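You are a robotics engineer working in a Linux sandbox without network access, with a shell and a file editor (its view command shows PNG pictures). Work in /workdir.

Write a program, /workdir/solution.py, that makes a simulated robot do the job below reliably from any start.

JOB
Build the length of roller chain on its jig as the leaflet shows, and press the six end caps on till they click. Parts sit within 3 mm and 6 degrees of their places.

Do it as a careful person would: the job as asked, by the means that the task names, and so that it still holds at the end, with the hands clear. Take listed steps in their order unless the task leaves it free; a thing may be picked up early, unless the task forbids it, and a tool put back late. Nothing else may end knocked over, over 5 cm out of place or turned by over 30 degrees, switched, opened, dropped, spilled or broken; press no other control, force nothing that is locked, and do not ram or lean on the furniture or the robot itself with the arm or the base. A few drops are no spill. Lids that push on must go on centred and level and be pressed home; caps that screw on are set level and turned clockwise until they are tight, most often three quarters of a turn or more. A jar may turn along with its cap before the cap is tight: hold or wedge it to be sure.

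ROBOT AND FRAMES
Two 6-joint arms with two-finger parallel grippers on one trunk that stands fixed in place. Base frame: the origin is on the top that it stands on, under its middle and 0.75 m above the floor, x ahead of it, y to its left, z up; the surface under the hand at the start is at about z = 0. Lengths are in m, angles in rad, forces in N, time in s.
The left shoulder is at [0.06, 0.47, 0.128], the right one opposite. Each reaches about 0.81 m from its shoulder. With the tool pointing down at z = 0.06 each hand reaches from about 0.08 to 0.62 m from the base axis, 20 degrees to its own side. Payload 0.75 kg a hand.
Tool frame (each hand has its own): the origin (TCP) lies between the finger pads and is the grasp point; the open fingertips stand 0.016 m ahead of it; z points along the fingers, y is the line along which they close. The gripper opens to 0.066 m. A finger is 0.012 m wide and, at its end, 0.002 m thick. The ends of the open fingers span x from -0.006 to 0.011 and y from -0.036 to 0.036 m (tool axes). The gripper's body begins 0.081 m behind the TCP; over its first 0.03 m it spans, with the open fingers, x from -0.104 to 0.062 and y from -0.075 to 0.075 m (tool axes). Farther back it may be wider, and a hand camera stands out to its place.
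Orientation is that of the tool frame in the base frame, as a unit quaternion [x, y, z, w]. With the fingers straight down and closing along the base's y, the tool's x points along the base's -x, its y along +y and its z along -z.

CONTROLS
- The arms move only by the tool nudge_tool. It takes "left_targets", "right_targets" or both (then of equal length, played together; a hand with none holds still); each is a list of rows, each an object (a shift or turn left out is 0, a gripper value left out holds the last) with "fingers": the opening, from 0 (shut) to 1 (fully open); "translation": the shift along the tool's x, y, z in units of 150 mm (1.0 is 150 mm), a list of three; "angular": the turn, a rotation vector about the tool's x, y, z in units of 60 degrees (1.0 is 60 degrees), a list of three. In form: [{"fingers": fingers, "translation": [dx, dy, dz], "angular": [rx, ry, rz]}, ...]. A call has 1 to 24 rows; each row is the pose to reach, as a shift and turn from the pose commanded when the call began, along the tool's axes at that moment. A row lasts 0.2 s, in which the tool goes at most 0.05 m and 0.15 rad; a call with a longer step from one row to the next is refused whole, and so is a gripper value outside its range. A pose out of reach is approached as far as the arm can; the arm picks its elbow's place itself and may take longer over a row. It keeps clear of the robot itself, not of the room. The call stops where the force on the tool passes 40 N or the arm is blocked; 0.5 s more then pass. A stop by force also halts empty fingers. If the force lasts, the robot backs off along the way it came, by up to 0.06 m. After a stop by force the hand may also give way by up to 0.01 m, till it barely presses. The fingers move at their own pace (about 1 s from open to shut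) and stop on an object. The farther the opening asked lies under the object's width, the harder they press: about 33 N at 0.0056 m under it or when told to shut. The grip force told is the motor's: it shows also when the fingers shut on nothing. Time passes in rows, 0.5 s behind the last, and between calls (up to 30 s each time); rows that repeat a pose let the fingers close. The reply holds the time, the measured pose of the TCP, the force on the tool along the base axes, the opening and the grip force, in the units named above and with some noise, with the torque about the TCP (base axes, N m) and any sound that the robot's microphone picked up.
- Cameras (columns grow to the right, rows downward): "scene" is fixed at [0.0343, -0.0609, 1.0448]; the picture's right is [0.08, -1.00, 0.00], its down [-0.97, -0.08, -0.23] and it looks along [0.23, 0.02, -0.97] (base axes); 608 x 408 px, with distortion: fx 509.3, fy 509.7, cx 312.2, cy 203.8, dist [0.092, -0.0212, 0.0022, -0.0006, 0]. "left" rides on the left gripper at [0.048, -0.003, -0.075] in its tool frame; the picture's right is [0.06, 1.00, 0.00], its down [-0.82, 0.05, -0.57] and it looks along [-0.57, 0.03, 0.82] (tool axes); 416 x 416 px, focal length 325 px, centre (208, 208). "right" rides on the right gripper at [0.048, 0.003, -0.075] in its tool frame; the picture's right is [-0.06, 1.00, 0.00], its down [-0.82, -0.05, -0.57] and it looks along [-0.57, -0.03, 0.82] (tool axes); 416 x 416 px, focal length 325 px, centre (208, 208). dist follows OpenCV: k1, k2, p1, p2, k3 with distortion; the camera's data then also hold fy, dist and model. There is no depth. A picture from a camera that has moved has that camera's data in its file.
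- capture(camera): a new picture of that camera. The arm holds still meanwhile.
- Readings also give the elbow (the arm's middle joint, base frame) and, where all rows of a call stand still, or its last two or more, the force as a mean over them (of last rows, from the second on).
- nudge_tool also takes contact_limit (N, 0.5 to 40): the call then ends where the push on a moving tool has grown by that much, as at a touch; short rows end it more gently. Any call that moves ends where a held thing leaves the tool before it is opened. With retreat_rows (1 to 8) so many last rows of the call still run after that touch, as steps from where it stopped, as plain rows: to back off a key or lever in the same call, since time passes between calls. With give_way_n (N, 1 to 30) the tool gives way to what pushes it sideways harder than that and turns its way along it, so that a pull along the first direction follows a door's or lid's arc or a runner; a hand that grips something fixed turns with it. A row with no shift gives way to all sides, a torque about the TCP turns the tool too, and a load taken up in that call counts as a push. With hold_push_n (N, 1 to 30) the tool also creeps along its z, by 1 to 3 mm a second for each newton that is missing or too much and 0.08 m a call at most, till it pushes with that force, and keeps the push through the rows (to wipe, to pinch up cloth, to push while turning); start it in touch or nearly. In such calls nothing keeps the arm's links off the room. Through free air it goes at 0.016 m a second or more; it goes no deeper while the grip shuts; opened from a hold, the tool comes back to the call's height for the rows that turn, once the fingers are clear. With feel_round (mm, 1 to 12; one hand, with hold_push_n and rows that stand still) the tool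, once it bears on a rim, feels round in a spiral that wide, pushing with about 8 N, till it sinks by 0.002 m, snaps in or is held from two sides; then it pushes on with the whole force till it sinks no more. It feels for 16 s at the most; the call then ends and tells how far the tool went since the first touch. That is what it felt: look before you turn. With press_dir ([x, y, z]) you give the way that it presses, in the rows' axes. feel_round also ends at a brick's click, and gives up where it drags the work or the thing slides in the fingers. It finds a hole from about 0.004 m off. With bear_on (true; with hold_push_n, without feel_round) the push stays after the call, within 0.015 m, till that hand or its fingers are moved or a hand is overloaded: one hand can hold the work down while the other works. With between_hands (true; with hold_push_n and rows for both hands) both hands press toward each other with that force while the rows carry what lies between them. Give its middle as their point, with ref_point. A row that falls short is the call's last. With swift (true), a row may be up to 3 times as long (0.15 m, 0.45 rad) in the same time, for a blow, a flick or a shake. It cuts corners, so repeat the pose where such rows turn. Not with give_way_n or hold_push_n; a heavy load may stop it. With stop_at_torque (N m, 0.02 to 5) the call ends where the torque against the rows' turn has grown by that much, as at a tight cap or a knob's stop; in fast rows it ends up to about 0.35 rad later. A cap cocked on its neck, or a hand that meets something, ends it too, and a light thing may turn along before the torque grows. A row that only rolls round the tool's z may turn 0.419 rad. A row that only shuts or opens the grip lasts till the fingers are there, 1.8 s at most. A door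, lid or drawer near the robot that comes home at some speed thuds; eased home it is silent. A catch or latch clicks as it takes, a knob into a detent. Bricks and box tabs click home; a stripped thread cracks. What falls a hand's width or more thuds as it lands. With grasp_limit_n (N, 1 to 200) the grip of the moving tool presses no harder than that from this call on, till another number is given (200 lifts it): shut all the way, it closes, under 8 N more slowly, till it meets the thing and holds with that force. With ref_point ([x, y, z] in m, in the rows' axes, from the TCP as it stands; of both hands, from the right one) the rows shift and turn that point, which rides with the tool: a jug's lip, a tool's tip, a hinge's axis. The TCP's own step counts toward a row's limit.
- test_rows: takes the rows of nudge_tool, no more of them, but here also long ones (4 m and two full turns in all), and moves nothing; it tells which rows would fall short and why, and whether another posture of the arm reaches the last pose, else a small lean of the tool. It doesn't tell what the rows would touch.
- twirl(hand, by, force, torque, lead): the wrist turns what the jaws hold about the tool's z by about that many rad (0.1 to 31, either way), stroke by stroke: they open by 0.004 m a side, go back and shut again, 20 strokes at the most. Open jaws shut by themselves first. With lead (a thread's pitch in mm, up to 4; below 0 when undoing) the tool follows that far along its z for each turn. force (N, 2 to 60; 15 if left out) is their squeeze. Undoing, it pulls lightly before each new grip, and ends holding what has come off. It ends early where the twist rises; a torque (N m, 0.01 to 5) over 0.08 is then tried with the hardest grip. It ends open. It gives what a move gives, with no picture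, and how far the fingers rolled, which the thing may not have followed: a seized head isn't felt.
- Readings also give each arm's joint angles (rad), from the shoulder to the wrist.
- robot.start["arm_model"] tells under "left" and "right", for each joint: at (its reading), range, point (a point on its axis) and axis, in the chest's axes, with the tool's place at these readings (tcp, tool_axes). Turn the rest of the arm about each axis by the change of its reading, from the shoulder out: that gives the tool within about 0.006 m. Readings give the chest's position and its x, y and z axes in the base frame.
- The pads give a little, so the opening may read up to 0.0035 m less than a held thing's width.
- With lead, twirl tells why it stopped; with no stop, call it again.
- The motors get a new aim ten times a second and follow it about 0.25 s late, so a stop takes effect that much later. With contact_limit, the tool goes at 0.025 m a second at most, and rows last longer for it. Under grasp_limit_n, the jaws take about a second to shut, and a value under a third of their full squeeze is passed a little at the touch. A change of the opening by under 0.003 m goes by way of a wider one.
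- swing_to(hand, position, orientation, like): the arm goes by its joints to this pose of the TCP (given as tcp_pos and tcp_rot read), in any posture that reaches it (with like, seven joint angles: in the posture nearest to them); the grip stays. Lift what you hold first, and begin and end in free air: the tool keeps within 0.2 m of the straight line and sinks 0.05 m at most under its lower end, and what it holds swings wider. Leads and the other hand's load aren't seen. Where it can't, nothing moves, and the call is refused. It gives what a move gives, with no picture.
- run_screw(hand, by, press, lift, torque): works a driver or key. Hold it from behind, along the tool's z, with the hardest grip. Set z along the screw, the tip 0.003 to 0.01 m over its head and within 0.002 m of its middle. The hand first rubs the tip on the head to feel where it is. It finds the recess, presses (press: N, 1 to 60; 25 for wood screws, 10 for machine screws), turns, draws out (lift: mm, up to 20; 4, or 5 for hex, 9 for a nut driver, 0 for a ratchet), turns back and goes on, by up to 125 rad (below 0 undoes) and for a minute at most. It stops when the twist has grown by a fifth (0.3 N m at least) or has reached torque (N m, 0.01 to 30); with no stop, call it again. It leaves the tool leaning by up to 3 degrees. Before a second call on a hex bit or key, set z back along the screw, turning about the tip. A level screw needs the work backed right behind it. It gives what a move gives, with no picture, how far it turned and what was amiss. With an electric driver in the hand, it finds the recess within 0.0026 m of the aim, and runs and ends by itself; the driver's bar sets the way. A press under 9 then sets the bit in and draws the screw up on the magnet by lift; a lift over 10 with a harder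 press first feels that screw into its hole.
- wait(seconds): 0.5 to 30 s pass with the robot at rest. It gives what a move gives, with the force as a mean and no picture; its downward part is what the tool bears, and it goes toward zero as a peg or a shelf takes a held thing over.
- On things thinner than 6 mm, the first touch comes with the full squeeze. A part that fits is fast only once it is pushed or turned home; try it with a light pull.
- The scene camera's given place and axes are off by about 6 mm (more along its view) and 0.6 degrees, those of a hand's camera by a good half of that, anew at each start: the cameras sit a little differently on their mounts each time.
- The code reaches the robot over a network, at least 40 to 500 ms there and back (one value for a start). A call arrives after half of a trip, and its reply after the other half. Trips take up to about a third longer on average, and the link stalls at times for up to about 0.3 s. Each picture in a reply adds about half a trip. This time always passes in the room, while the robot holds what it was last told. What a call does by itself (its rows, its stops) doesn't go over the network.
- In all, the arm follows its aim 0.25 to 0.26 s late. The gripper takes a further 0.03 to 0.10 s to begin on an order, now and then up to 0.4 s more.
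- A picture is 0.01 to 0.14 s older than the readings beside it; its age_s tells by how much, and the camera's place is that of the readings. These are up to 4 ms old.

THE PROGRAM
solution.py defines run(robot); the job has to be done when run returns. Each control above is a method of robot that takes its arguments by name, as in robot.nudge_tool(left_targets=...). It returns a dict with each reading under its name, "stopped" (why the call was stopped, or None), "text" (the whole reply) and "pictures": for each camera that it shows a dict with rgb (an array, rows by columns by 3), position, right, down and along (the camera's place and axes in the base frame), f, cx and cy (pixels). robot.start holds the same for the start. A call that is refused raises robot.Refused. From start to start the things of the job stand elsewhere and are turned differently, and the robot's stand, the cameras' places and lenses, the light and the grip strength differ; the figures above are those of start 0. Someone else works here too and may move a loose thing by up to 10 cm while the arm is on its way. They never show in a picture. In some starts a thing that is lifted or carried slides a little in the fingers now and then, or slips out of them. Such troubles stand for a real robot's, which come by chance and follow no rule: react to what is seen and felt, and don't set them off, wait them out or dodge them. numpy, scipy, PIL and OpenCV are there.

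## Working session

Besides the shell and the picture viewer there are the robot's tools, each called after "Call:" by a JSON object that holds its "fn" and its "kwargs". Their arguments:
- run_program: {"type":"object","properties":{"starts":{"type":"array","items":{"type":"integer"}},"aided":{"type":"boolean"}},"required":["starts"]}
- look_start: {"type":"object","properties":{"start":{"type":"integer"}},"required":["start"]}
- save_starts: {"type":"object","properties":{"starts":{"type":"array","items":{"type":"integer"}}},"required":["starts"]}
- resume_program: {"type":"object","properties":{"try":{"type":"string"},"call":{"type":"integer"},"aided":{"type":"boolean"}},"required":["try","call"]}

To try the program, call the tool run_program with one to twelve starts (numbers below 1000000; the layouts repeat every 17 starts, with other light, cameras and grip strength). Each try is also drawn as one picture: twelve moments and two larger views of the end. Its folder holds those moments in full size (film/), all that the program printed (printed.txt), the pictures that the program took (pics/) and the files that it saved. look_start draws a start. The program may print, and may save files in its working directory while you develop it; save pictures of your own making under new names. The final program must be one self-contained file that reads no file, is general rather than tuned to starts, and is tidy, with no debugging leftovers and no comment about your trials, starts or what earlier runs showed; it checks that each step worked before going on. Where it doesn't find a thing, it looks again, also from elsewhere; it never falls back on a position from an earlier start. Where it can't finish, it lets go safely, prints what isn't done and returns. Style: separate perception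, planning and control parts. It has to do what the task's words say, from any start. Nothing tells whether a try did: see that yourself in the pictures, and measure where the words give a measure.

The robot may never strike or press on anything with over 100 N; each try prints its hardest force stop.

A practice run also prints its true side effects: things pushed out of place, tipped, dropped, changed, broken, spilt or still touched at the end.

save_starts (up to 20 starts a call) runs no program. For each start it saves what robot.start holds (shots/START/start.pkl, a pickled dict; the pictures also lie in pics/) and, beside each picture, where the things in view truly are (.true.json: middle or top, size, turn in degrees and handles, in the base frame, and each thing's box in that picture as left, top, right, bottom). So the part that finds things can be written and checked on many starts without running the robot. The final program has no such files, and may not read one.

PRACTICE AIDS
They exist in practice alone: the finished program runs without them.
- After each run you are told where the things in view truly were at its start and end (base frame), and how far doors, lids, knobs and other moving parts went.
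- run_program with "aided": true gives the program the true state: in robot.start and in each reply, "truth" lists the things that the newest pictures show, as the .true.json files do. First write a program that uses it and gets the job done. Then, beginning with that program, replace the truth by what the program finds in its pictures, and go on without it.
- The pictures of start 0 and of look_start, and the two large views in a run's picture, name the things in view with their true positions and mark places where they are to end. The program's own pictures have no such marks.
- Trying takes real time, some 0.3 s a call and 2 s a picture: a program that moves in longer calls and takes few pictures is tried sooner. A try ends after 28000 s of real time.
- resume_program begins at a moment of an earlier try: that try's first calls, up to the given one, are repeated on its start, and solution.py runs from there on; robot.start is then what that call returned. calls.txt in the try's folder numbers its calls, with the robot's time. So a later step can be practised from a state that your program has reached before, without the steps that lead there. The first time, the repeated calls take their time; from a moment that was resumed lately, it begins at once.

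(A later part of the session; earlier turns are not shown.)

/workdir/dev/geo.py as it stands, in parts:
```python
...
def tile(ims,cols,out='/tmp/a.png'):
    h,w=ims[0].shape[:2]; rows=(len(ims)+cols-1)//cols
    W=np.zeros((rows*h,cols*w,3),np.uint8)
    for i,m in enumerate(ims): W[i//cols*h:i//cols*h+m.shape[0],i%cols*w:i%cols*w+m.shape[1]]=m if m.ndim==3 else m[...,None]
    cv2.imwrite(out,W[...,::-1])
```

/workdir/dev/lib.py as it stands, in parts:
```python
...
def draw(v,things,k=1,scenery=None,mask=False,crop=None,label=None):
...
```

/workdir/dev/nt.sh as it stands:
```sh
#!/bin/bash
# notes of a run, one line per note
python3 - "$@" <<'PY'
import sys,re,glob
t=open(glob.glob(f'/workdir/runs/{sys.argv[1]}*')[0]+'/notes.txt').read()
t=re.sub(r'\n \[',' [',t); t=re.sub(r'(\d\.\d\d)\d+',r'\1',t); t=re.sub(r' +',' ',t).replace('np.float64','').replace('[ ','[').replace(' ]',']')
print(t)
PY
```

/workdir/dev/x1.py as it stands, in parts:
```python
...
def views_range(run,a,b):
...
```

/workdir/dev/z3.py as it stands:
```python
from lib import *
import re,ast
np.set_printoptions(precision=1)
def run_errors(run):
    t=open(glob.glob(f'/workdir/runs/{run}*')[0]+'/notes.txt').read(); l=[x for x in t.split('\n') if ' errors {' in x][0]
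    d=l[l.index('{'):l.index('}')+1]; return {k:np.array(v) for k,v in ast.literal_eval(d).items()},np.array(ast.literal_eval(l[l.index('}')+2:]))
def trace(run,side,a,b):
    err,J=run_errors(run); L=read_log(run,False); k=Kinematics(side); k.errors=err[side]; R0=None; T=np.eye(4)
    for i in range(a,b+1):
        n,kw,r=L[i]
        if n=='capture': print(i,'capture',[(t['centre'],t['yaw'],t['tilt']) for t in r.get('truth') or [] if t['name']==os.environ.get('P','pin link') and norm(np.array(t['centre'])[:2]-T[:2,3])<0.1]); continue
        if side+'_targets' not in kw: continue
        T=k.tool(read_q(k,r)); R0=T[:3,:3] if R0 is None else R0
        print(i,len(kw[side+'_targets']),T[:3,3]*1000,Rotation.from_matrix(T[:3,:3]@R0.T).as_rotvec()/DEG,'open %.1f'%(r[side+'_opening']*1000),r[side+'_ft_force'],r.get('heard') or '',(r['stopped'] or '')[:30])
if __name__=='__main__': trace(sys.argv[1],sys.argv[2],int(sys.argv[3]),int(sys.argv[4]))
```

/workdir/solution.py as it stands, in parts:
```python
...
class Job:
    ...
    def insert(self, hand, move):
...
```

Call:
{"fn": "run_program", "kwargs": {"starts": [171,174,175,177,179,180,181,182,183,184,185,186], "aided": true}}

```text
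start 171: the program ran to its end; ended at 4053 s after 1839 calls; force stops 0; side effects: none; picture: runs/025_start171/film.png
truly, at the start (base frame, m): outer plate middle [0.214, 0.228, 0.025], turned -89.0 degrees; pin link middle [0.392, 0.167, 0.073], turned 76.0 degrees; outer plate middle [0.215, 0.158, 0.025], turned -89.0 degrees; outer plate middle [0.215, 0.088, 0.025], turned -89.0 degrees; inner link middle [0.384, -0.073, 0.007], turned -138.0 degrees; inner link middle [0.122, 0.012, 0.007], turned -137.0 degrees; conveyor roller middle [0.33, -0.3, 0.07], turned -89.0 degrees; conveyor roller middle [0.331, -0.365, 0.07], turned -89.0 degrees; conveyor roller middle [0.332, -0.43, 0.07], turned -89.0 degrees; conveyor roller middle [0.39, -0.3, 0.07], turned -89.0 degrees; conveyor roller middle [0.391, -0.365, 0.07], turned -89.0 degrees; conveyor roller middle [0.392, -0.43, 0.07], turned -89.0 degrees; end cap middle [0.228, -0.302, 0.023], turned -89.0 degrees; end cap middle [0.229, -0.367, 0.023], turned -89.0 degrees; end cap middle [0.23, -0.432, 0.023], turned -89.0 degrees; end cap middle [0.275, -0.301, 0.023], turned -89.0 degrees
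truly, at the end (base frame, m): pin link middle [0.26, -0.163, 0.084], turned 90.0 degrees; outer plate middle [0.26, -0.037, 0.037], turned -90.0 degrees; pin link middle [0.26, -0.036, 0.084], turned 90.0 degrees; outer plate middle [0.222, 0.159, 0.024], turned -89.0 degrees; pin link middle [0.26, -0.1, 0.084], turned 90.0 degrees; outer plate middle [0.26, -0.163, 0.037], turned -90.0 degrees; inner link middle [0.26, -0.131, 0.029], turned -90.0 degrees; inner link middle [0.26, -0.068, 0.029], turned 90.0 degrees; conveyor roller middle [0.33, -0.3, 0.07], turned -89.0 degrees; conveyor roller middle [0.331, -0.365, 0.07], turned -89.0 degrees; conveyor roller middle [0.332, -0.43, 0.07], turned -89.0 degrees; conveyor roller middle [0.39, -0.3, 0.07], turned -89.0 degrees; conveyor roller middle [0.391, -0.365, 0.07], turned -89.0 degrees; conveyor roller middle [0.392, -0.43, 0.07], turned -89.0 degrees; end cap middle [0.228, -0.302, 0.023], turned -89.0 degrees; end cap middle [0.229, -0.367, 0.023], turned -89.0 degrees
Setback: injected drop
Setback: something has moved: pin link
Setback: the fingers do not get down to the outer plate
Setback: injected drop
Setback: the fingers did not close on the outer plate
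Setback: the outer plate is not as it seemed
Setback: the outer plate is not as it seemed
Setback: the outer plate is not as it seemed
Setback: the outer plate is not as it seemed
Setback: no outer plate is found within reach
Setback: no outer plate is found within reach
Setback: the outer plate is not as it seemed
Not done: outer plate 2, roller 1, roller 2, roller 3, roller 4, roller 5, roller 6, end cap 1, end cap 2, end cap 3, end cap 4, end cap 5, end cap 6
calls 1839 real 3185 cpu 576

start 174: the program ran to its end; ended at 2695 s after 1311 calls; force stops 0; side effects: none; picture: runs/025_start174/film.png
truly, at the start (base frame, m): pin link middle [0.406, 0.344, 0.073], turned 3.0 degrees; outer plate middle [0.215, 0.424, 0.025], turned -92.0 degrees; pin link middle [0.071, 0.202, 0.073], turned -37.0 degrees; outer plate middle [0.213, 0.354, 0.025], turned -92.0 degrees; pin link middle [0.163, 0.147, 0.073], turned 139.0 degrees; outer plate middle [0.21, 0.284, 0.025], turned -92.0 degrees; inner link middle [0.379, 0.132, 0.007], turned 159.0 degrees; conveyor roller middle [0.256, -0.144, 0.07], turned -105.0 degrees; conveyor roller middle [0.239, -0.207, 0.07], turned -105.0 degrees; conveyor roller middle [0.222, -0.27, 0.07], turned -105.0 degrees; conveyor roller middle [0.314, -0.16, 0.07], turned -105.0 degrees; conveyor roller middle [0.297, -0.223, 0.07], turned -105.0 degrees; conveyor roller middle [0.28, -0.285, 0.07], turned -105.0 degrees; end cap middle [0.158, -0.117, 0.023], turned -105.0 degrees; end cap middle [0.141, -0.18, 0.023], turned -105.0 degrees; end cap middle [0.124, -0.243, 0.023], turned -105.0 degrees
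truly, at the end (base frame, m): pin link middle [0.26, 0.037, 0.084], turned -90.0 degrees; outer plate middle [0.26, 0.163, 0.037], turned -90.0 degrees; pin link middle [0.26, 0.163, 0.084], turned -90.0 degrees; outer plate middle [0.26, 0.1, 0.037], turned -90.0 degrees; pin link middle [0.26, 0.1, 0.084], turned -90.0 degrees; outer plate middle [0.26, 0.037, 0.037], turned -90.0 degrees; inner link middle [0.26, 0.068, 0.029], turned -90.0 degrees; inner link middle [0.26, 0.132, 0.029], turned -90.0 degrees; conveyor roller middle [0.26, 0.179, 0.092], turned 151.0 degrees; conveyor roller middle [0.26, 0.116, 0.092], turned -2.0 degrees; conveyor roller middle [0.26, 0.053, 0.092], turned 58.0 degrees; conveyor roller middle [0.26, 0.148, 0.092], turned -149.0 degrees; conveyor roller middle [0.261, 0.084, 0.092], turned 84.0 degrees; conveyor roller middle [0.26, 0.02, 0.092], turned 79.0 degrees; end cap middle [0.26, 0.179, 0.154], turned -122.0 degrees; end cap middle [0.26, 0.116, 0.154], turned -104.0 degrees
Setback: injected drop
Setback: the fingers do not get down to the pin link
Setback: injected drop
The chain is built.
calls 1311 real 2686 cpu 266

start 175: the program ran to its end; ended at 2752 s after 1259 calls; force stops 0; side effects: none; picture: runs/025_start175/film.png
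truly, at the start (base frame, m): pin link middle [0.382, 0.288, 0.073], turned -89.0 degrees; outer plate middle [0.207, 0.227, 0.025], turned -95.0 degrees; pin link middle [0.391, -0.038, 0.073], turned 57.0 degrees; outer plate middle [0.201, 0.157, 0.025], turned -95.0 degrees; pin link middle [0.096, 0.067, 0.073], turned -100.0 degrees; outer plate middle [0.195, 0.088, 0.025], turned -95.0 degrees; inner link middle [0.292, 0.326, 0.007], turned 78.0 degrees; inner link middle [0.163, 0.278, 0.007], turned 117.0 degrees; conveyor roller middle [0.295, -0.282, 0.07], turned -92.0 degrees; conveyor roller middle [0.292, -0.347, 0.07], turned -92.0 degrees; conveyor roller middle [0.29, -0.412, 0.07], turned -92.0 degrees; conveyor roller middle [0.355, -0.284, 0.07], turned -92.0 degrees; conveyor roller middle [0.352, -0.349, 0.07], turned -92.0 degrees; conveyor roller middle [0.35, -0.414, 0.07], turned -92.0 degrees; end cap middle [0.205, -0.229, 0.007], turned 50.0 degrees; end cap middle [0.191, -0.343, 0.023], turned -92.0 degrees
truly, at the end (base frame, m): pin link middle [0.26, -0.037, 0.084], turned -90.0 degrees; outer plate middle [0.26, -0.036, 0.037], turned 90.0 degrees; pin link middle [0.26, -0.163, 0.084], turned 90.0 degrees; outer plate middle [0.26, -0.1, 0.037], turned 90.0 degrees; pin link middle [0.26, -0.1, 0.084], turned 90.0 degrees; outer plate middle [0.26, -0.163, 0.037], turned -90.0 degrees; inner link middle [0.26, -0.068, 0.029], turned -90.0 degrees; inner link middle [0.26, -0.132, 0.029], turned -90.0 degrees; conveyor roller middle [0.26, -0.02, 0.092], turned 53.0 degrees; conveyor roller middle [0.26, -0.084, 0.092], turned -160.0 degrees; conveyor roller middle [0.26, -0.148, 0.092], turned 38.0 degrees; conveyor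 roller middle [0.261, -0.053, 0.092], turned 12.0 degrees; conveyor roller middle [0.261, -0.116, 0.092], turned -69.0 degrees; conveyor roller middle [0.26, -0.179, 0.092], turned -139.0 degrees; end cap middle [0.26, -0.021, 0.154], turned -131.0 degrees; end cap middle [0.26, -0.084, 0.154], turned -85.0 degrees
Setback: the fingers do not get down to the pin link
Setback: injected drop
Setback: injected drop
The chain is built.
calls 1259 real 2646 cpu 314

start 177: the program ran to its end; ended at 2128 s after 1147 calls; force stops 0; side effects: none; picture: runs/025_start177/film.png
truly, at the start (base frame, m): pin link middle [0.295, 0.124, 0.073], turned 126.0 degrees; outer plate middle [0.161, 0.362, 0.025], turned -77.0 degrees; pin link middle [0.397, 0.005, 0.073], turned -59.0 degrees; outer plate middle [0.177, 0.293, 0.025], turned -77.0 degrees; pin link middle [0.389, 0.163, 0.073], turned 57.0 degrees; outer plate middle [0.193, 0.225, 0.025], turned -77.0 degrees; inner link middle [0.399, 0.289, 0.007], turned -143.0 degrees; inner link middle [0.226, 0.371, 0.023], turned -136.0 degrees; conveyor roller middle [0.277, -0.226, 0.07], turned -92.0 degrees; conveyor roller middle [0.275, -0.291, 0.07], turned -92.0 degrees; conveyor roller middle [0.273, -0.356, 0.07], turned -92.0 degrees; conveyor roller middle [0.337, -0.228, 0.07], turned -92.0 degrees; conveyor roller middle [0.335, -0.293, 0.07], turned -92.0 degrees; conveyor roller middle [0.333, -0.358, 0.07], turned -92.0 degrees; end cap middle [0.175, -0.223, 0.023], turned -92.0 degrees; end cap middle [0.173, -0.288, 0.023], turned -92.0 degrees
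truly, at the end (base frame, m): pin link middle [0.26, 0.0, 0.084], turned -90.0 degrees; outer plate middle [0.26, 0.064, 0.037], turned 90.0 degrees; pin link middle [0.26, -0.063, 0.084], turned -90.0 degrees; outer plate middle [0.26, 0.0, 0.037], turned 90.0 degrees; pin link middle [0.26, 0.064, 0.084], turned 90.0 degrees; outer plate middle [0.26, -0.063, 0.037], turned -90.0 degrees; inner link middle [0.26, -0.032, 0.029], turned 90.0 degrees; inner link middle [0.26, 0.032, 0.029], turned 90.0 degrees; conveyor roller middle [0.26, 0.079, 0.092], turned 105.0 degrees; conveyor roller middle [0.26, 0.016, 0.092], turned 60.0 degrees; conveyor roller middle [0.26, -0.047, 0.092], turned 176.0 degrees; conveyor roller middle [0.26, 0.048, 0.092], turned -130.0 degrees; conveyor roller middle [0.26, -0.015, 0.092], turned 68.0 degrees; conveyor roller middle [0.26, -0.079, 0.092], turned -72.0 degrees; end cap middle [0.26, 0.08, 0.154], turned -137.0 degrees; end cap middle [0.26, 0.016, 0.154], turned -68.0 degrees
Setback: injected drop
Setback: injected drop
The chain is built.
calls 1147 real 2125 cpu 172

start 179: the program ran to its end; ended at 1685 s after 766 calls; force stops 0; side effects: none; picture: runs/025_start179/film.png
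truly, at the start (base frame, m): pin link middle [0.195, 0.077, 0.073], turned 118.0 degrees; outer plate middle [0.224, 0.403, 0.025], turned -95.0 degrees; pin link middle [0.35, -0.01, 0.073], turned -9.0 degrees; pin link middle [0.423, 0.33, 0.073], turned 104.0 degrees; inner link middle [0.133, 0.368, 0.007], turned 175.0 degrees; inner link middle [0.361, 0.407, 0.023], turned -44.0 degrees; conveyor roller middle [0.282, -0.208, 0.07], turned -89.0 degrees; conveyor roller middle [0.284, -0.273, 0.07], turned -89.0 degrees; conveyor roller middle [0.286, -0.338, 0.07], turned -89.0 degrees; conveyor roller middle [0.342, -0.207, 0.07], turned -89.0 degrees; conveyor roller middle [0.344, -0.272, 0.07], turned -89.0 degrees; conveyor roller middle [0.346, -0.336, 0.07], turned -89.0 degrees; end cap middle [0.18, -0.211, 0.023], turned -89.0 degrees; end cap middle [0.182, -0.276, 0.023], turned -89.0 degrees; end cap middle [0.184, -0.341, 0.023], turned -89.0 degrees; end cap middle [0.227, -0.209, 0.023], turned -89.0 degrees
truly, at the end (base frame, m): pin link middle [0.26, 0.0, 0.084], turned 90.0 degrees; outer plate middle [0.224, 0.403, 0.025], turned -95.0 degrees; pin link middle [0.26, -0.064, 0.084], turned 90.0 degrees; outer plate middle [0.218, 0.333, 0.025], turned -95.0 degrees; pin link middle [0.26, 0.063, 0.084], turned 90.0 degrees; outer plate middle [0.211, 0.263, 0.025], turned -95.0 degrees; inner link middle [0.131, 0.368, 0.007], turned 175.0 degrees; inner link middle [0.26, 0.032, 0.029], turned 90.0 degrees; conveyor roller middle [0.282, -0.208, 0.07], turned -89.0 degrees; conveyor roller middle [0.284, -0.273, 0.07], turned -89.0 degrees; conveyor roller middle [0.286, -0.338, 0.07], turned -89.0 degrees; conveyor roller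 middle [0.342, -0.207, 0.07], turned -89.0 degrees; conveyor roller middle [0.344, -0.272, 0.07], turned -89.0 degrees; conveyor roller middle [0.346, -0.336, 0.07], turned -89.0 degrees; end cap middle [0.18, -0.211, 0.023], turned -89.0 degrees; end cap middle [0.182, -0.276, 0.023], turned -89.0 degrees
Setback: injected drop
Setback: stopped on the way down
Setback: stopped on the way down
Setback: stopped on the way down
Setback: stopped on the way down
Setback: stopped on the way down
Not done: inner link 2, outer plate 1, outer plate 2, outer plate 3, roller 1, roller 2, roller 3, roller 4, roller 5, roller 6, end cap 1, end cap 2, end cap 3, end cap 4, end cap 5, end cap 6
calls 766 real 1616 cpu 258

start 180: the program ran to its end; ended at 2791 s after 1331 calls; force stops 0; side effects: none; picture: runs/025_start180/film.png
truly, at the start (base frame, m): pin link middle [0.38, 0.145, 0.073], turned -80.0 degrees; outer plate middle [0.206, 0.423, 0.025], turned -92.0 degrees; pin link middle [0.357, 0.01, 0.073], turned 84.0 degrees; outer plate middle [0.203, 0.353, 0.025], turned -92.0 degrees; pin link middle [0.397, 0.409, 0.073], turned -178.0 degrees; outer plate middle [0.2, 0.283, 0.025], turned -92.0 degrees; inner link middle [0.115, 0.301, 0.007], turned -21.0 degrees; inner link middle [0.192, 0.026, 0.007], turned 85.0 degrees; conveyor roller middle [0.26, -0.17, 0.07], turned -87.0 degrees; conveyor roller middle [0.264, -0.234, 0.07], turned -87.0 degrees; conveyor roller middle [0.267, -0.299, 0.07], turned -87.0 degrees; conveyor roller middle [0.32, -0.166, 0.07], turned -87.0 degrees; conveyor roller middle [0.323, -0.231, 0.07], turned -87.0 degrees; conveyor roller middle [0.327, -0.296, 0.07], turned -87.0 degrees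; end cap middle [0.158, -0.176, 0.023], turned -87.0 degrees; end cap middle [0.162, -0.241, 0.023], turned -87.0 degrees
truly, at the end (base frame, m): pin link middle [0.26, 0.05, 0.084], turned 90.0 degrees; outer plate middle [0.26, 0.114, 0.037], turned 90.0 degrees; pin link middle [0.26, -0.013, 0.084], turned 90.0 degrees; outer plate middle [0.26, 0.05, 0.037], turned 91.0 degrees; pin link middle [0.26, 0.114, 0.084], turned -90.0 degrees; outer plate middle [0.26, -0.013, 0.037], turned 90.0 degrees; inner link middle [0.26, 0.082, 0.029], turned -90.0 degrees; inner link middle [0.26, 0.019, 0.029], turned 90.0 degrees; conveyor roller middle [0.26, 0.098, 0.092], turned -120.0 degrees; conveyor roller middle [0.26, 0.035, 0.092], turned -150.0 degrees; conveyor roller middle [0.261, -0.029, 0.092], turned -78.0 degrees; conveyor roller middle [0.26, 0.13, 0.092], turned -159.0 degrees; conveyor roller middle [0.26, 0.066, 0.092], turned 106.0 degrees; conveyor roller middle [0.26, 0.002, 0.092], turned -48.0 degrees; end cap middle [0.26, 0.098, 0.154], turned -48.0 degrees; end cap middle [0.26, 0.035, 0.154], turned 10.0 degrees
Setback: injected drop
Setback: stopped close to the goal
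Setback: stopped close to the goal
Setback: injected drop
The chain is built.
calls 1331 real 2579 cpu 210

start 181: the program ran to its end; ended at 2649 s after 1268 calls; force stops 0; side effects: none; picture: runs/025_start181/film.png
truly, at the start (base frame, m): pin link middle [0.408, 0.088, 0.073], turned 99.0 degrees; outer plate middle [0.217, 0.35, 0.025], turned -90.0 degrees; pin link middle [0.078, 0.299, 0.073], turned -71.0 degrees; outer plate middle [0.217, 0.28, 0.025], turned -90.0 degrees; pin link middle [0.344, 0.093, 0.073], turned -7.0 degrees; outer plate middle [0.217, 0.21, 0.025], turned -90.0 degrees; inner link middle [0.389, 0.218, 0.014], turned 169.0 degrees; inner link middle [0.374, 0.436, 0.007], turned -177.0 degrees; conveyor roller middle [0.315, -0.241, 0.07], turned -93.0 degrees; conveyor roller middle [0.311, -0.306, 0.07], turned -93.0 degrees; conveyor roller middle [0.308, -0.371, 0.07], turned -93.0 degrees; conveyor roller middle [0.375, -0.244, 0.07], turned -93.0 degrees; conveyor roller middle [0.371, -0.309, 0.07], turned -93.0 degrees; conveyor roller middle [0.368, -0.374, 0.07], turned -93.0 degrees; end cap middle [0.227, -0.148, 0.007], turned -134.0 degrees; end cap middle [0.21, -0.301, 0.023], turned -93.0 degrees
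truly, at the end (base frame, m): pin link middle [0.26, -0.063, 0.084], turned 90.0 degrees; outer plate middle [0.26, 0.064, 0.037], turned 90.0 degrees; pin link middle [0.26, 0.064, 0.084], turned 90.0 degrees; outer plate middle [0.26, 0.0, 0.037], turned 90.0 degrees; pin link middle [0.26, 0.0, 0.084], turned 90.0 degrees; outer plate middle [0.26, -0.063, 0.037], turned -90.0 degrees; inner link middle [0.26, -0.031, 0.029], turned 89.0 degrees; inner link middle [0.26, 0.032, 0.029], turned -90.0 degrees; conveyor roller middle [0.26, 0.08, 0.092], turned 124.0 degrees; conveyor roller middle [0.26, 0.016, 0.092], turned -43.0 degrees; conveyor roller middle [0.26, -0.047, 0.092], turned -83.0 degrees; conveyor roller middle [0.26, 0.048, 0.092], turned 119.0 degrees; conveyor roller middle [0.26, -0.015, 0.092], turned 33.0 degrees; conveyor roller middle [0.26, -0.079, 0.092], turned -74.0 degrees; end cap middle [0.26, 0.08, 0.154], turned -44.0 degrees; end cap middle [0.26, 0.016, 0.154], turned -154.0 degrees
Setback: injected drop
Setback: injected drop
Setback: the end cap is not as it seemed
The chain is built.
calls 1268 real 2472 cpu 223

start 182: the program ran to its end; ended at 2226 s after 1124 calls; force stops 0; side effects: none; picture: runs/025_start182/film.png
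truly, at the start (base frame, m): pin link middle [0.361, 0.375, 0.073], turned -162.0 degrees; outer plate middle [0.166, 0.277, 0.025], turned -86.0 degrees; pin link middle [0.362, 0.01, 0.073], turned -62.0 degrees; outer plate middle [0.17, 0.207, 0.025], turned -86.0 degrees; pin link middle [0.212, -0.175, 0.073], turned 67.0 degrees; outer plate middle [0.174, 0.138, 0.025], turned -86.0 degrees; inner link middle [0.307, 0.082, 0.007], turned 159.0 degrees; inner link middle [0.114, 0.247, 0.007], turned -41.0 degrees; conveyor roller middle [0.299, -0.293, 0.07], turned -83.0 degrees; conveyor roller middle [0.307, -0.358, 0.07], turned -83.0 degrees; conveyor roller middle [0.314, -0.422, 0.07], turned -83.0 degrees; conveyor roller middle [0.359, -0.286, 0.07], turned -83.0 degrees; conveyor roller middle [0.366, -0.351, 0.07], turned -83.0 degrees; conveyor roller middle [0.374, -0.415, 0.07], turned -83.0 degrees; end cap middle [0.198, -0.305, 0.023], turned -83.0 degrees; end cap middle [0.205, -0.369, 0.023], turned -83.0 degrees
truly, at the end (base frame, m): pin link middle [0.26, -0.036, 0.084], turned 90.0 degrees; outer plate middle [0.26, -0.037, 0.037], turned 90.0 degrees; pin link middle [0.26, -0.163, 0.084], turned 90.0 degrees; pin link middle [0.26, -0.1, 0.084], turned 90.0 degrees; inner link middle [0.26, -0.132, 0.029], turned -90.0 degrees; inner link middle [0.26, -0.068, 0.029], turned 90.0 degrees; conveyor roller middle [0.26, -0.052, 0.092], turned 9.0 degrees; conveyor roller middle [0.26, -0.116, 0.092], turned -8.0 degrees; conveyor roller middle [0.261, -0.179, 0.092], turned 34.0 degrees; conveyor roller middle [0.26, -0.021, 0.092], turned -25.0 degrees; conveyor roller middle [0.261, -0.084, 0.092], turned -148.0 degrees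; conveyor roller middle [0.261, -0.147, 0.092], turned -86.0 degrees; end cap middle [0.26, -0.052, 0.154], turned -100.0 degrees; end cap middle [0.26, -0.116, 0.154], turned -99.0 degrees; end cap middle [0.26, -0.148, 0.154], turned -18.0 degrees; end cap middle [0.26, -0.021, 0.154], turned -180.0 degrees
Setback: injected drop
Setback: injected drop
The chain is built.
calls 1124 real 2240 cpu 187

start 183: the program ran to its end; ended at 2597 s after 1255 calls; force stops 0; side effects: none; picture: runs/025_start183/film.png
truly, at the start (base frame, m): pin link middle [0.39, 0.092, 0.073], turned 16.0 degrees; outer plate middle [0.105, 0.254, 0.025], turned -71.0 degrees; pin link middle [0.4, 0.311, 0.073], turned 149.0 degrees; outer plate middle [0.128, 0.188, 0.025], turned -71.0 degrees; pin link middle [0.355, -0.158, 0.073], turned -2.0 degrees; outer plate middle [0.152, 0.122, 0.025], turned -71.0 degrees; inner link middle [0.391, 0.24, 0.007], turned -58.0 degrees; inner link middle [0.327, 0.009, 0.007], turned -100.0 degrees; conveyor roller middle [0.311, -0.306, 0.07], turned -108.0 degrees; conveyor roller middle [0.291, -0.368, 0.07], turned -108.0 degrees; conveyor roller middle [0.27, -0.429, 0.07], turned -108.0 degrees; conveyor roller middle [0.368, -0.324, 0.07], turned -108.0 degrees; conveyor roller middle [0.348, -0.386, 0.07], turned -108.0 degrees; conveyor roller middle [0.328, -0.448, 0.07], turned -108.0 degrees; end cap middle [0.214, -0.274, 0.023], turned -108.0 degrees; end cap middle [0.194, -0.336, 0.023], turned -108.0 degrees
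truly, at the end (base frame, m): pin link middle [0.26, -0.1, 0.084], turned 90.0 degrees; outer plate middle [0.26, -0.036, 0.037], turned 91.0 degrees; pin link middle [0.26, -0.036, 0.084], turned -90.0 degrees; outer plate middle [0.26, -0.1, 0.037], turned -90.0 degrees; pin link middle [0.26, -0.163, 0.084], turned -90.0 degrees; outer plate middle [0.261, -0.163, 0.037], turned -90.0 degrees; inner link middle [0.26, -0.068, 0.029], turned 90.0 degrees; inner link middle [0.26, -0.131, 0.029], turned 90.0 degrees; conveyor roller middle [0.26, -0.02, 0.092], turned 146.0 degrees; conveyor roller middle [0.261, -0.084, 0.092], turned -32.0 degrees; conveyor roller middle [0.26, -0.147, 0.092], turned -138.0 degrees; conveyor roller middle [0.26, -0.052, 0.092], turned -91.0 degrees; conveyor roller middle [0.26, -0.116, 0.092], turned -128.0 degrees; conveyor roller middle [0.26, -0.179, 0.092], turned 18.0 degrees; end cap middle [0.26, -0.02, 0.154], turned -76.0 degrees; end cap middle [0.26, -0.084, 0.154], turned 169.0 degrees
Setback: injected drop
Setback: injected drop
Setback: the end cap is not as it seemed
The chain is built.
calls 1255 real 2501 cpu 266

start 184: the program ran to its end; ended at 2299 s after 1166 calls; force stops 0; side effects: none; picture: runs/025_start184/film.png
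truly, at the start (base frame, m): pin link middle [0.141, 0.291, 0.073], turned 30.0 degrees; outer plate middle [0.217, 0.45, 0.025], turned -90.0 degrees; pin link middle [0.383, 0.129, 0.073], turned 78.0 degrees; outer plate middle [0.217, 0.38, 0.025], turned -90.0 degrees; pin link middle [0.144, 0.209, 0.073], turned -116.0 degrees; outer plate middle [0.217, 0.31, 0.025], turned -90.0 degrees; inner link middle [0.319, 0.531, 0.007], turned 133.0 degrees; conveyor roller middle [0.312, -0.151, 0.07], turned -85.0 degrees; conveyor roller middle [0.317, -0.216, 0.07], turned -85.0 degrees; conveyor roller middle [0.323, -0.28, 0.07], turned -85.0 degrees; conveyor roller middle [0.371, -0.146, 0.07], turned -85.0 degrees; conveyor roller middle [0.377, -0.21, 0.07], turned -85.0 degrees; conveyor roller middle [0.382, -0.275, 0.07], turned -85.0 degrees; end cap middle [0.21, -0.16, 0.023], turned -85.0 degrees; end cap middle [0.215, -0.224, 0.023], turned -85.0 degrees; end cap middle [0.221, -0.289, 0.023], turned -85.0 degrees
truly, at the end (base frame, m): pin link middle [0.26, 0.163, 0.084], turned -90.0 degrees; outer plate middle [0.26, 0.163, 0.037], turned 89.0 degrees; pin link middle [0.26, 0.037, 0.084], turned 90.0 degrees; outer plate middle [0.26, 0.1, 0.037], turned -90.0 degrees; pin link middle [0.26, 0.1, 0.084], turned -90.0 degrees; outer plate middle [0.26, 0.037, 0.037], turned 90.0 degrees; inner link middle [0.26, 0.068, 0.029], turned 89.0 degrees; inner link middle [0.26, 0.132, 0.029], turned 91.0 degrees; conveyor roller middle [0.26, 0.148, 0.092], turned -88.0 degrees; conveyor roller middle [0.26, 0.084, 0.092], turned -6.0 degrees; conveyor roller middle [0.26, 0.021, 0.092], turned -164.0 degrees; conveyor roller middle [0.26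, 0.179, 0.092], turned -165.0 degrees; conveyor roller middle [0.26, 0.116, 0.092], turned -2.0 degrees; conveyor roller middle [0.26, 0.053, 0.092], turned 90.0 degrees; end cap middle [0.26, 0.147, 0.154], turned -93.0 degrees; end cap middle [0.26, 0.084, 0.154], turned -103.0 degrees
Setback: injected drop
Setback: injected drop
The chain is built.
calls 1166 real 2215 cpu 171

start 185: the program ran to its end; ended at 2811 s after 1270 calls; force stops 0; side effects: none; picture: runs/025_start185/film.png
truly, at the start (base frame, m): pin link middle [0.304, 0.424, 0.073], turned -121.0 degrees; outer plate middle [0.212, 0.33, 0.025], turned -90.0 degrees; pin link middle [0.394, -0.019, 0.073], turned -142.0 degrees; outer plate middle [0.211, 0.26, 0.025], turned -90.0 degrees; pin link middle [0.406, 0.313, 0.073], turned -51.0 degrees; outer plate middle [0.211, 0.19, 0.025], turned -90.0 degrees; inner link middle [0.195, 0.028, 0.007], turned -62.0 degrees; inner link middle [0.31, -0.013, 0.007], turned 92.0 degrees; conveyor roller middle [0.303, -0.267, 0.07], turned -106.0 degrees; conveyor roller middle [0.285, -0.329, 0.07], turned -106.0 degrees; conveyor roller middle [0.36, -0.283, 0.07], turned -106.0 degrees; conveyor roller middle [0.343, -0.345, 0.07], turned -106.0 degrees; conveyor roller middle [0.325, -0.408, 0.07], turned -106.0 degrees; end cap middle [0.205, -0.239, 0.023], turned -106.0 degrees; end cap middle [0.187, -0.301, 0.023], turned -106.0 degrees; end cap middle [0.169, -0.364, 0.023], turned -106.0 degrees
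truly, at the end (base frame, m): pin link middle [0.26, 0.064, 0.084], turned -90.0 degrees; outer plate middle [0.26, 0.064, 0.037], turned -90.0 degrees; pin link middle [0.26, -0.063, 0.084], turned -90.0 degrees; outer plate middle [0.26, 0.0, 0.037], turned -91.0 degrees; pin link middle [0.26, 0.0, 0.084], turned -91.0 degrees; outer plate middle [0.26, -0.063, 0.037], turned 89.0 degrees; inner link middle [0.26, 0.032, 0.029], turned -90.0 degrees; inner link middle [0.26, -0.031, 0.029], turned 91.0 degrees; conveyor roller middle [0.26, 0.08, 0.092], turned 93.0 degrees; conveyor roller middle [0.26, 0.016, 0.092], turned 8.0 degrees; conveyor roller middle [0.26, -0.048, 0.092], turned 32.0 degrees; conveyor roller middle [0.26, 0.048, 0.092], turned -150.0 degrees; conveyor roller middle [0.26, -0.015, 0.092], turned -106.0 degrees; conveyor roller middle [0.26, -0.079, 0.092], turned -105.0 degrees; end cap middle [0.26, 0.08, 0.154], turned -148.0 degrees; end cap middle [0.26, 0.016, 0.154], turned 25.0 degrees
Setback: stopped while lifting
Setback: injected drop
Setback: injected drop
The chain is built.
calls 1270 real 2597 cpu 227

start 186: the program ran to its end; ended at 3583 s after 1515 calls; force stops 0; side effects: none; picture: runs/025_start186/film.png
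truly, at the start (base frame, m): pin link middle [0.099, 0.184, 0.073], turned -146.0 degrees; outer plate middle [0.202, 0.28, 0.025], turned -89.0 degrees; pin link middle [0.409, 0.001, 0.073], turned 141.0 degrees; outer plate middle [0.202, 0.21, 0.025], turned -89.0 degrees; pin link middle [0.416, 0.225, 0.073], turned -63.0 degrees; outer plate middle [0.203, 0.14, 0.025], turned -89.0 degrees; inner link middle [0.191, 0.346, 0.007], turned 146.0 degrees; inner link middle [0.149, -0.118, 0.007], turned 25.0 degrees; conveyor roller middle [0.272, -0.329, 0.07], turned -68.0 degrees; conveyor roller middle [0.297, -0.389, 0.07], turned -68.0 degrees; conveyor roller middle [0.322, -0.449, 0.07], turned -68.0 degrees; conveyor roller middle [0.328, -0.306, 0.07], turned -68.0 degrees; conveyor roller middle [0.352, -0.366, 0.07], turned -68.0 degrees; conveyor roller middle [0.377, -0.426, 0.07], turned -68.0 degrees; end cap middle [0.178, -0.368, 0.023], turned -68.0 degrees; end cap middle [0.203, -0.428, 0.023], turned -68.0 degrees
truly, at the end (base frame, m): pin link middle [0.26, -0.1, 0.084], turned 90.0 degrees; outer plate middle [0.26, -0.036, 0.037], turned 90.0 degrees; pin link middle [0.26, -0.164, 0.084], turned -90.0 degrees; outer plate middle [0.26, -0.1, 0.037], turned 90.0 degrees; pin link middle [0.26, -0.036, 0.084], turned 90.0 degrees; outer plate middle [0.26, -0.163, 0.037], turned 89.0 degrees; inner link middle [0.26, -0.068, 0.029], turned -90.0 degrees; inner link middle [0.26, -0.132, 0.029], turned 90.0 degrees; conveyor roller middle [0.26, -0.052, 0.092], turned -115.0 degrees; conveyor roller middle [0.26, -0.116, 0.092], turned -81.0 degrees; conveyor roller middle [0.26, -0.179, 0.092], turned 97.0 degrees; conveyor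 roller middle [0.26, -0.02, 0.092], turned -138.0 degrees; conveyor roller middle [0.26, -0.084, 0.092], turned -90.0 degrees; conveyor roller middle [0.26, -0.148, 0.092], turned 66.0 degrees; end cap middle [0.26, -0.052, 0.154], turned -6.0 degrees; end cap middle [0.26, -0.116, 0.154], turned 168.0 degrees
Setback: the fingers do not get down to the pin link
Setback: injected drop
Setback: the outer plate does not show in the fingers
Setback: injected drop
Setback: stopped close to the goal
The chain is built.
calls 1515 real 3088 cpu 277
```

```bash
cd /workdir/dev; ./nt.sh 025_start179 | grep -vE " (dip|in hand|settled|errors) " | awk '{n=$1; gsub(/[^0-9]/,"",n); if (n+0>=270) print}' | cut -c1-250
```

```text
#270 side 0.83 [0.5 -0. 0.1 -0.1 0.1 0.1]
#270 MOVE inner link 2 left 3.8 [132.7 370. 7.] slot w 15.7 lean 30 at [16. 0. 7.] deep 13.00
#273 close 0.85 0.89 64 [-0.4 -0.2 -0.2 0.1 -0. 0.]
#279 take miss [0.1 -0.2 -0.] open 14.3
#281 INJECT inner link [158.3 366.6 100.6]
#283 SETBACK injected drop
#356 found [0, 1, 3, 6, 6] 2
#360 seat pin link 1 0.61 0.61 0.5
#365 seat pin link 2 0.66 0.66 0.5
#371 seat pin link 3 0.67 0.67 0.5
#377 side 0.8 [-0.2 0.2 0.1 -0. 0. 0.6]
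#377 MOVE inner link 2 left 6.0 [129.5 370.3 7.2] slot w 15.7 lean 15 at [-16. 0. 7.] deep 13.00
#380 !! None ["left hand out of reach, approached as far as the arm can: row 10 (row 10: the arm would meet the robot's body; short by 0.01 m and 0.0 rad)"]
#380 SETBACK stopped on the way down
#453 found [0, 1, 3, 6, 6] 2
#458 seat pin link 1 0.61 0.61 0.5
#462 seat pin link 2 0.62 0.62 0.5
#467 seat pin link 3 0.67 0.67 0.5
#473 side 0.83 [-0.1 -0.1 -0.1 -0.2 -0. 0.3]
#473 MOVE inner link 2 left 6.3 [129.5 370. 6.6] slot w 15.7 lean 30 at [16. 0. 7.] deep 13.00
#476 !! None ["left hand out of reach, approached as far as the arm can: row 8 (row 8: the arm would meet the robot's body; short by 0.00 m and 0.0 rad)"]
#476 SETBACK stopped on the way down
#548 found [0, 1, 3, 6, 6] 2
#552 seat pin link 1 0.6 0.6 0.5
#557 seat pin link 2 0.67 0.67 0.5
#563 seat pin link 3 0.66 0.66 0.5
#569 side 0.85 [-0.1 0.2 -0.8 -0.1 -0. -0.]
#569 MOVE inner link 2 left 7.0 [129.5 370. 6.5] slot w 47.4 lean 45 at [0. 0. 7.] deep 13.5
#571 !! None ["left hand out of reach, approached as far as the arm can: row 8 (row 8: the arm would meet the robot's body; short by 0.00 m and 0.0 rad)"]
#571 SETBACK stopped on the way down
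#645 found [0, 1, 3, 6, 6] 2
#649 seat pin link 1 0.61 0.61 0.5
#654 seat pin link 2 0.67 0.67 0.5
#660 seat pin link 3 0.67 0.67 0.5
#666 side 0.8 [-0.3 0.1 0.3 -0.2 0. 0.4]
#666 MOVE inner link 2 left 8.6 [129.4 370.1 7.3] slot w 15.7 lean 15 at [-16. 0. 7.] deep 13.00
#669 !! None ["left hand out of reach, approached as far as the arm can: row 10 (row 10: the arm would meet the robot's body; short by 0.01 m and 0.0 rad)"]
#669 SETBACK stopped on the way down
#739 found [0, 1, 3, 6, 6] 2
#743 seat pin link 1 0.62 0.62 0.5
#748 seat pin link 2 0.66 0.66 0.5
#754 seat pin link 3 0.65 0.65 0.5
#760 side 0.81 [-0.1 -0. 0.1 -0.2 0. 0.2]
#760 MOVE inner link 2 left 8.6 [129.7 370.1 7.] [140. 100. 0.] w 15.7 lean 30 at [16. 0. 7.] deep 13.00
#762 !! None ["left hand out of reach, approached as far as the arm can: row 8 (row 8: the arm would meet the robot's body; short by 0.00 m and 0.0 rad)"]
#762 SETBACK stopped on the way down
```

```bash
cd /workdir/dev; ./nt.sh 025_start171 | grep -vE " (dip|in hand|errors|enter|slid|seat) " | awk '{n=$1; gsub(/[^0-9]/,"",n); if (n+0>=100) print}' | cut -c1-150
```

```text
#116 calibrated 20 [(0.82), (0.86)] [267.9 -97.4 0.] -89.39
#116 found [3, 2, 3, 6, 6] 2
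#121 side 0.66 [-0.9 -0.1 -0.7 -0.1 0.3 -0.3]
#121 MOVE pin link 1 left 2.3 [182.6 352.6 71.3] slot w 37.1 lean 15 at [0. 0. 105.] deep 4.0
#124 close 0.67 0.72 78 [0.7 0. 0.1 -0. -0.2 -0.4]
#131 settled [0.5 -0.1 -1.]
#132 take miss [0.6 0.4 -1.] open 36.2
#245 side 0.64 [1.3 -0.3 0.2 -0.3 -0.3 -0.]
#245 MOVE pin link 2 left 2.9 [252. 335.3 71.3] slot w 37.1 lean 65 at [0. 0. 45.] deep 4.0
#249 close 0.63 0.74 51 [-0.7 -0.1 0.2 0. 0. 0.9]
#253 settled [0.6 -0.5 0.3]
#254 take miss [0.3 -0.4 -0.1] open 36.0
#256 INJECT pin link [253.1 335.6 81.7]
#258 SETBACK injected drop
#346 found [2, 2, 3, 6, 6] 2
#355 side 0.75 [-0.3 -0.1 -0.6 -0. -0.1 -0.1]
#355 MOVE pin link 2 right 3.3 [267.1 -33.5 83.2] slot w 37.1 lean 35 at [0. 0. 60.] deep 4.0
#358 close 0.73 0.7 63 [-0.1 0. 0.1 0. 0. 0.]
#367 settled [0.3 0.4 1.]
#368 take miss [0.4 0.2 0.5] open 36.2
#398 side 0.67 [0.7 -0.3 -0.7 0.2 -0.1 0.3]
#398 MOVE pin link 1 left 0.4 [396.9 170.9 71.7] slot w 37.1 lean 45 at [0. 0. 45.] deep 4.0
#401 close 0.64 0.62 56 [-0.8 0.3 0.8 -0.1 0.1 -0.2]
#406 settled [1.7 0.3 -0.8]
#407 take miss [1.2 0.9 -1.4] open 36.0
#438 SETBACK something has moved: pin link
#513 found [1, 2, 3, 6, 6] 2
#527 side 0.72 [0.2 0.8 -5.8 -0.1 -0.2 -0.1]
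#527 MOVE pin link 3 right 2.2 [155.8 -93.1 5.3] slot w 37.1 lean 65 at [0. 0. 45.] deep 12.0
#530 close 0.7 0.67 101 [-0.1 -0.2 -0.2 -0.1 0.1 0.1]
#539 settled [0.1 -0.3 1.1]
#540 take miss [0.1 -0.8 -0.6] open 36.2
#564 side 0.82 [1.2 1.3 -0.3 0. 0.1 0.3]
#564 MOVE inner link 1 right 0.8 [128.8 13.4 6.6] slot w 47.4 lean 35 at [0. 0. 7.] deep 11.5
#567 close 0.81 0.77 89 [-0. 0. -1. 0.5 -0.3 0.]
#571 settled [0.2 0.9 1.7]
#572 take miss [2.1 1.4 1.6] open 46.1
#604 side 0.78 [-0.4 -0.2 0.5 0.1 0.1 -0.4]
#604 MOVE inner link 2 right 1.0 [391.4 -69.6 7.3] slot w 47.4 lean 35 at [0. 0. 7.] deep 11.5
#607 close 0.78 0.78 90 [0.4 0.3 -0.9 -0.3 0.1 -0.3]
#610 settled [0.3 0.3 1.4]
#611 take miss [0.1 1.3 1.3] open 46.1
#644 side 0.76 [0.2 0. -0. 0. 0. -0.1]
#644 MOVE outer plate 1 left 1.6 [218.2 229.4 24.5] slot w 15.7 lean 20 at [0. 0. 1.1] deep 12.0
#647 close 0.7 0.64 58 [-0.3 0.1 0.1 -0.1 -0.3 -0.]
#656 settled [0. -0.7 -0.2]
#657 take miss [-0.3 -0.6 -0.3] open 15.10
#687 side 0.69 [-1.2 0.6 1.4 -0. 0.1 0.3]
#687 MOVE outer plate 2 right 2.6 [219.1 158. 26.1] slot w 15.7 lean 30 at [0. 0. 1.1] deep 12.0
#691 close 0.67 0.72 58 [1.5 -1.1 -2. 0. -0.2 -0.3]
#698 settled [0.6 0.4 2.]
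#703 settled [0.5 0.8 5.1]
#708 settled [0. 1. 6.]
#708 SETBACK the fingers do not get down to the outer plate
#783 found [0, 0, 2, 6, 6] 2
#789 side 0.81 [-0.3 -0.1 -0.2 0. -0.2 -0.1]
#789 MOVE outer plate 2 left 2.6 [219.8 159.2 24.2] slot w 15.7 lean 30 at [0. 0. 1.1] deep 12.0
#792 close 0.75 0.65 56 [0.1 -0.3 -0.1 0.1 0. -0.6]
#802 settled [0.5 -0.5 0.2]
#803 take miss [0.7 -0.4 0.1] open 15.10
#805 INJECT outer plate [221. 153.4 113.]
#807 SETBACK injected drop
#890 found [0, 0, 1, 6, 6] 2
#926 found [0, 0, 2, 6, 6] 2
#931 side 0.55 [-0.7 0.2 0.4 -0. 0. -0.3]
#931 MOVE outer plate 2 left 7.3 [224.7 160.9 18.5] [140. -20. 0.] w 15.7 lean 0 at [0. 0. 1.1] deep 15.6
#936 close 0.55 0.53 39 [0. -0.6 0.7 -0. 0.1 0.6]
#941 settled [0.8 0.3 0.8]
#944 take miss [-3.1 0.3 -2.9] open 10.7
#945 SETBACK the fingers did not close on the outer plate
#1017 found [0, 0, 2, 6, 6] 2
#1022 side 0.57 [-2.9 0.6 -0.5 0. -0. 1.6]
#1022 MOVE outer plate 2 left 7.3 [226.8 156.6 17.1] [140. -20. 0.] w 15.7 lean 0 at [0. 0. 1.1] deep 15.6
#1025 close 0.38 0.16 38 [0. 0. 0. 0. 0. 0.]
#1025 SETBACK the outer plate is not as it seemed
#1099 found [0, 0, 2, 6, 6] 2
#1103 side 0.68 [-0.3 0.3 -0.2 -0. 0.1 0.1]
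#1103 MOVE outer plate 3 right 1.6 [223. 88.5 24.7] slot w 15.7 lean 20 at [0. 0. 1.1] deep 12.0
#1106 close 0.71 0.77 58 [0.3 -0.2 -0.1 -0. -0.3 -0.]
#1111 settled [-0. 0.9 2.1]
#1118 settled [0.3 -0.1 1.7]
#1119 take miss [0.2 -0. 1.6] open 15.10
#1146 side 0.61 [2.8 -0.6 1.8 -4.8 -4.7 3.7]
#1146 MOVE outer plate 2 left 9.9 [228.1 160.1 19.4] [140. -20. 0.] w 15.7 lean 0 at [0. 0. 1.1] deep 15.6
#1149 close 0.46 0.22 36 [-0.4 -0.1 -0.1 0.1 -0.1 0.8]
#1149 SETBACK the outer plate is not as it seemed
#1227 found [0, 0, 0, 6, 6] 2
#1261 found [0, 0, 1, 6, 6] 2
#1266 side 0.54 [0.3 -0.4 0.5 -0. 0.1 1.6]
#1266 MOVE outer plate 2 left 9.8 [227.1 159.4 17.7] [140. -20. 0.] w 15.7 lean 0 at [0. 0. 1.1] deep 15.6
#1271 close 0.47 0.28 37 [0.3 -0.5 0.5 -0. -0.1 -1.3]
#1271 SETBACK the outer plate is not as it seemed
#1349 found [0, 0, 0, 6, 6] 2
#1382 found [0, 0, 1, 6, 6] 2
#1387 side 0.68 [4.8 3. 1.4 18.6 -3. 2.6]
#1387 MOVE outer plate 2 left 9.8 [225. 160.4 20.7] [140. -20. 0.] w 15.7 lean 0 at [0. 0. 1.1] deep 15.6
#1390 close 0.53 0.21 28 [0.5 0.2 0.3 0.1 0. -0.]
#1390 SETBACK the outer plate is not as it seemed
#1469 found [0, 0, 0, 6, 6] 2
#1502 found [0, 0, 0, 6, 6] 2
#1535 found [0, 0, 0, 6, 6] 2
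#1566 SETBACK no outer plate is found within reach
#1644 found [0, 0, 0, 6, 6] 2
#1680 found [0, 0, 0, 6, 6] 2
#1712 found [0, 0, 1, 6, 6] 2
#1712 SETBACK no outer plate is found within reach
#1792 found [0, 0, 0, 6, 6] 2
#1825 found [0, 0, 1, 6, 6] 2
#1831 side 0.43 [0.8 -2.5 1.6 -0.1 1.8 2.2]
#1831 MOVE outer plate 2 left 8.3 [231.3 160.3 26.9] [140. -20. 0.] w 47.4 lean 0 at [0. 0. 1.1] deep 15.6
#1834 close 0.38 0.22 64 [0. 0. 0. 0. 0. 0.]
#1834 SETBACK the outer plate is not as it seemed
```

```bash
cd /workdir/dev; cat > /tmp/a1.py <<'E'
import sys; sys.path.insert(0,'/workdir/dev')
from x1 import *
ims=[]
for a,b in ((927,936),(1018,1025),(1383,1390)):
  kins,V,J=views_range('025_start171',a,b)
  for v in V:
    print(v.n,[(np.round(np.array(t['centre'])*1000),t['tilt'],t.get('yaw')) for t in (v.truth or []) if 'plate' in t['name'] and t['centre'][1]>0.14 and t['centre'][1]<0.2])
    ims.append(draw(v,[],3,crop=((0.226,0.16,0.02),330)))
tile(ims,5)
E
python /tmp/a1.py; ls; grep -l test_rows *.py ../runs/*/solution.py
```

```text
929 [(array([222., 160.,  23.]), 48, -89.0)]
931 [(array([222., 160.,  23.]), 48, -89.0)]
936 [(array([222., 160.,  23.]), 48, -89.0)]
1020 [(array([222., 159.,  24.]), 90, -89.0)]
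1022 [(array([222., 159.,  24.]), 90, -89.0)]
1025 [(array([222., 159.,  24.]), 90, -89.0)]
1385 [(array([222., 159.,  24.]), 90, -89.0)]
1387 [(array([222., 159.,  24.]), 90, -89.0)]
1390 [(array([222., 159.,  24.]), 90, -89.0)]
a2.py
a3.py
a4.py
a5.py
base.py
build.sh
devwrap.py
e1.py
e10run.py
e11run.py
e2.py
e3.py
e4.py
e4run.py
e5run.py
e6lib.py
e6run.py
e7run.py
e8run.py
e9run.py
fake.py
g1.py
g2.py
g3.py
g4.py
geo.py
inject.py
j1.py
j2.py
j3.py
k1.py
k2.py
k3.py
lib.py
m1.py
mont.py
nt.sh
p1run.py
plot.py
rect.py
rp.py
s1.py
study.py
study1.py
study2.py
study3.py
study4.py
t1.py
t2.py
t3.py
t4.py
tr.py
u1.py
u10.py
u11.py
u2.py
u3.py
u4.py
u5.py
u6.py
u7.py
u8.py
u9.py
v1.py
w1.py
w2.py
w3.py
x1.py
x2.py
x3.py
x4.py
x5.py
x6.py
x7.py
x8.py
x9.py
y1.py
y2.py
y3.py
y4.py
y5.py
y6.py
y7.py
y8.py
y9.py
z1.py
z2.py
z3.py
z4.py
e9run.py
g1.py
p1run.py
../runs/012_start10/solution.py
../runs/017_start111/solution.py
../runs/023_start146/solution.py
```

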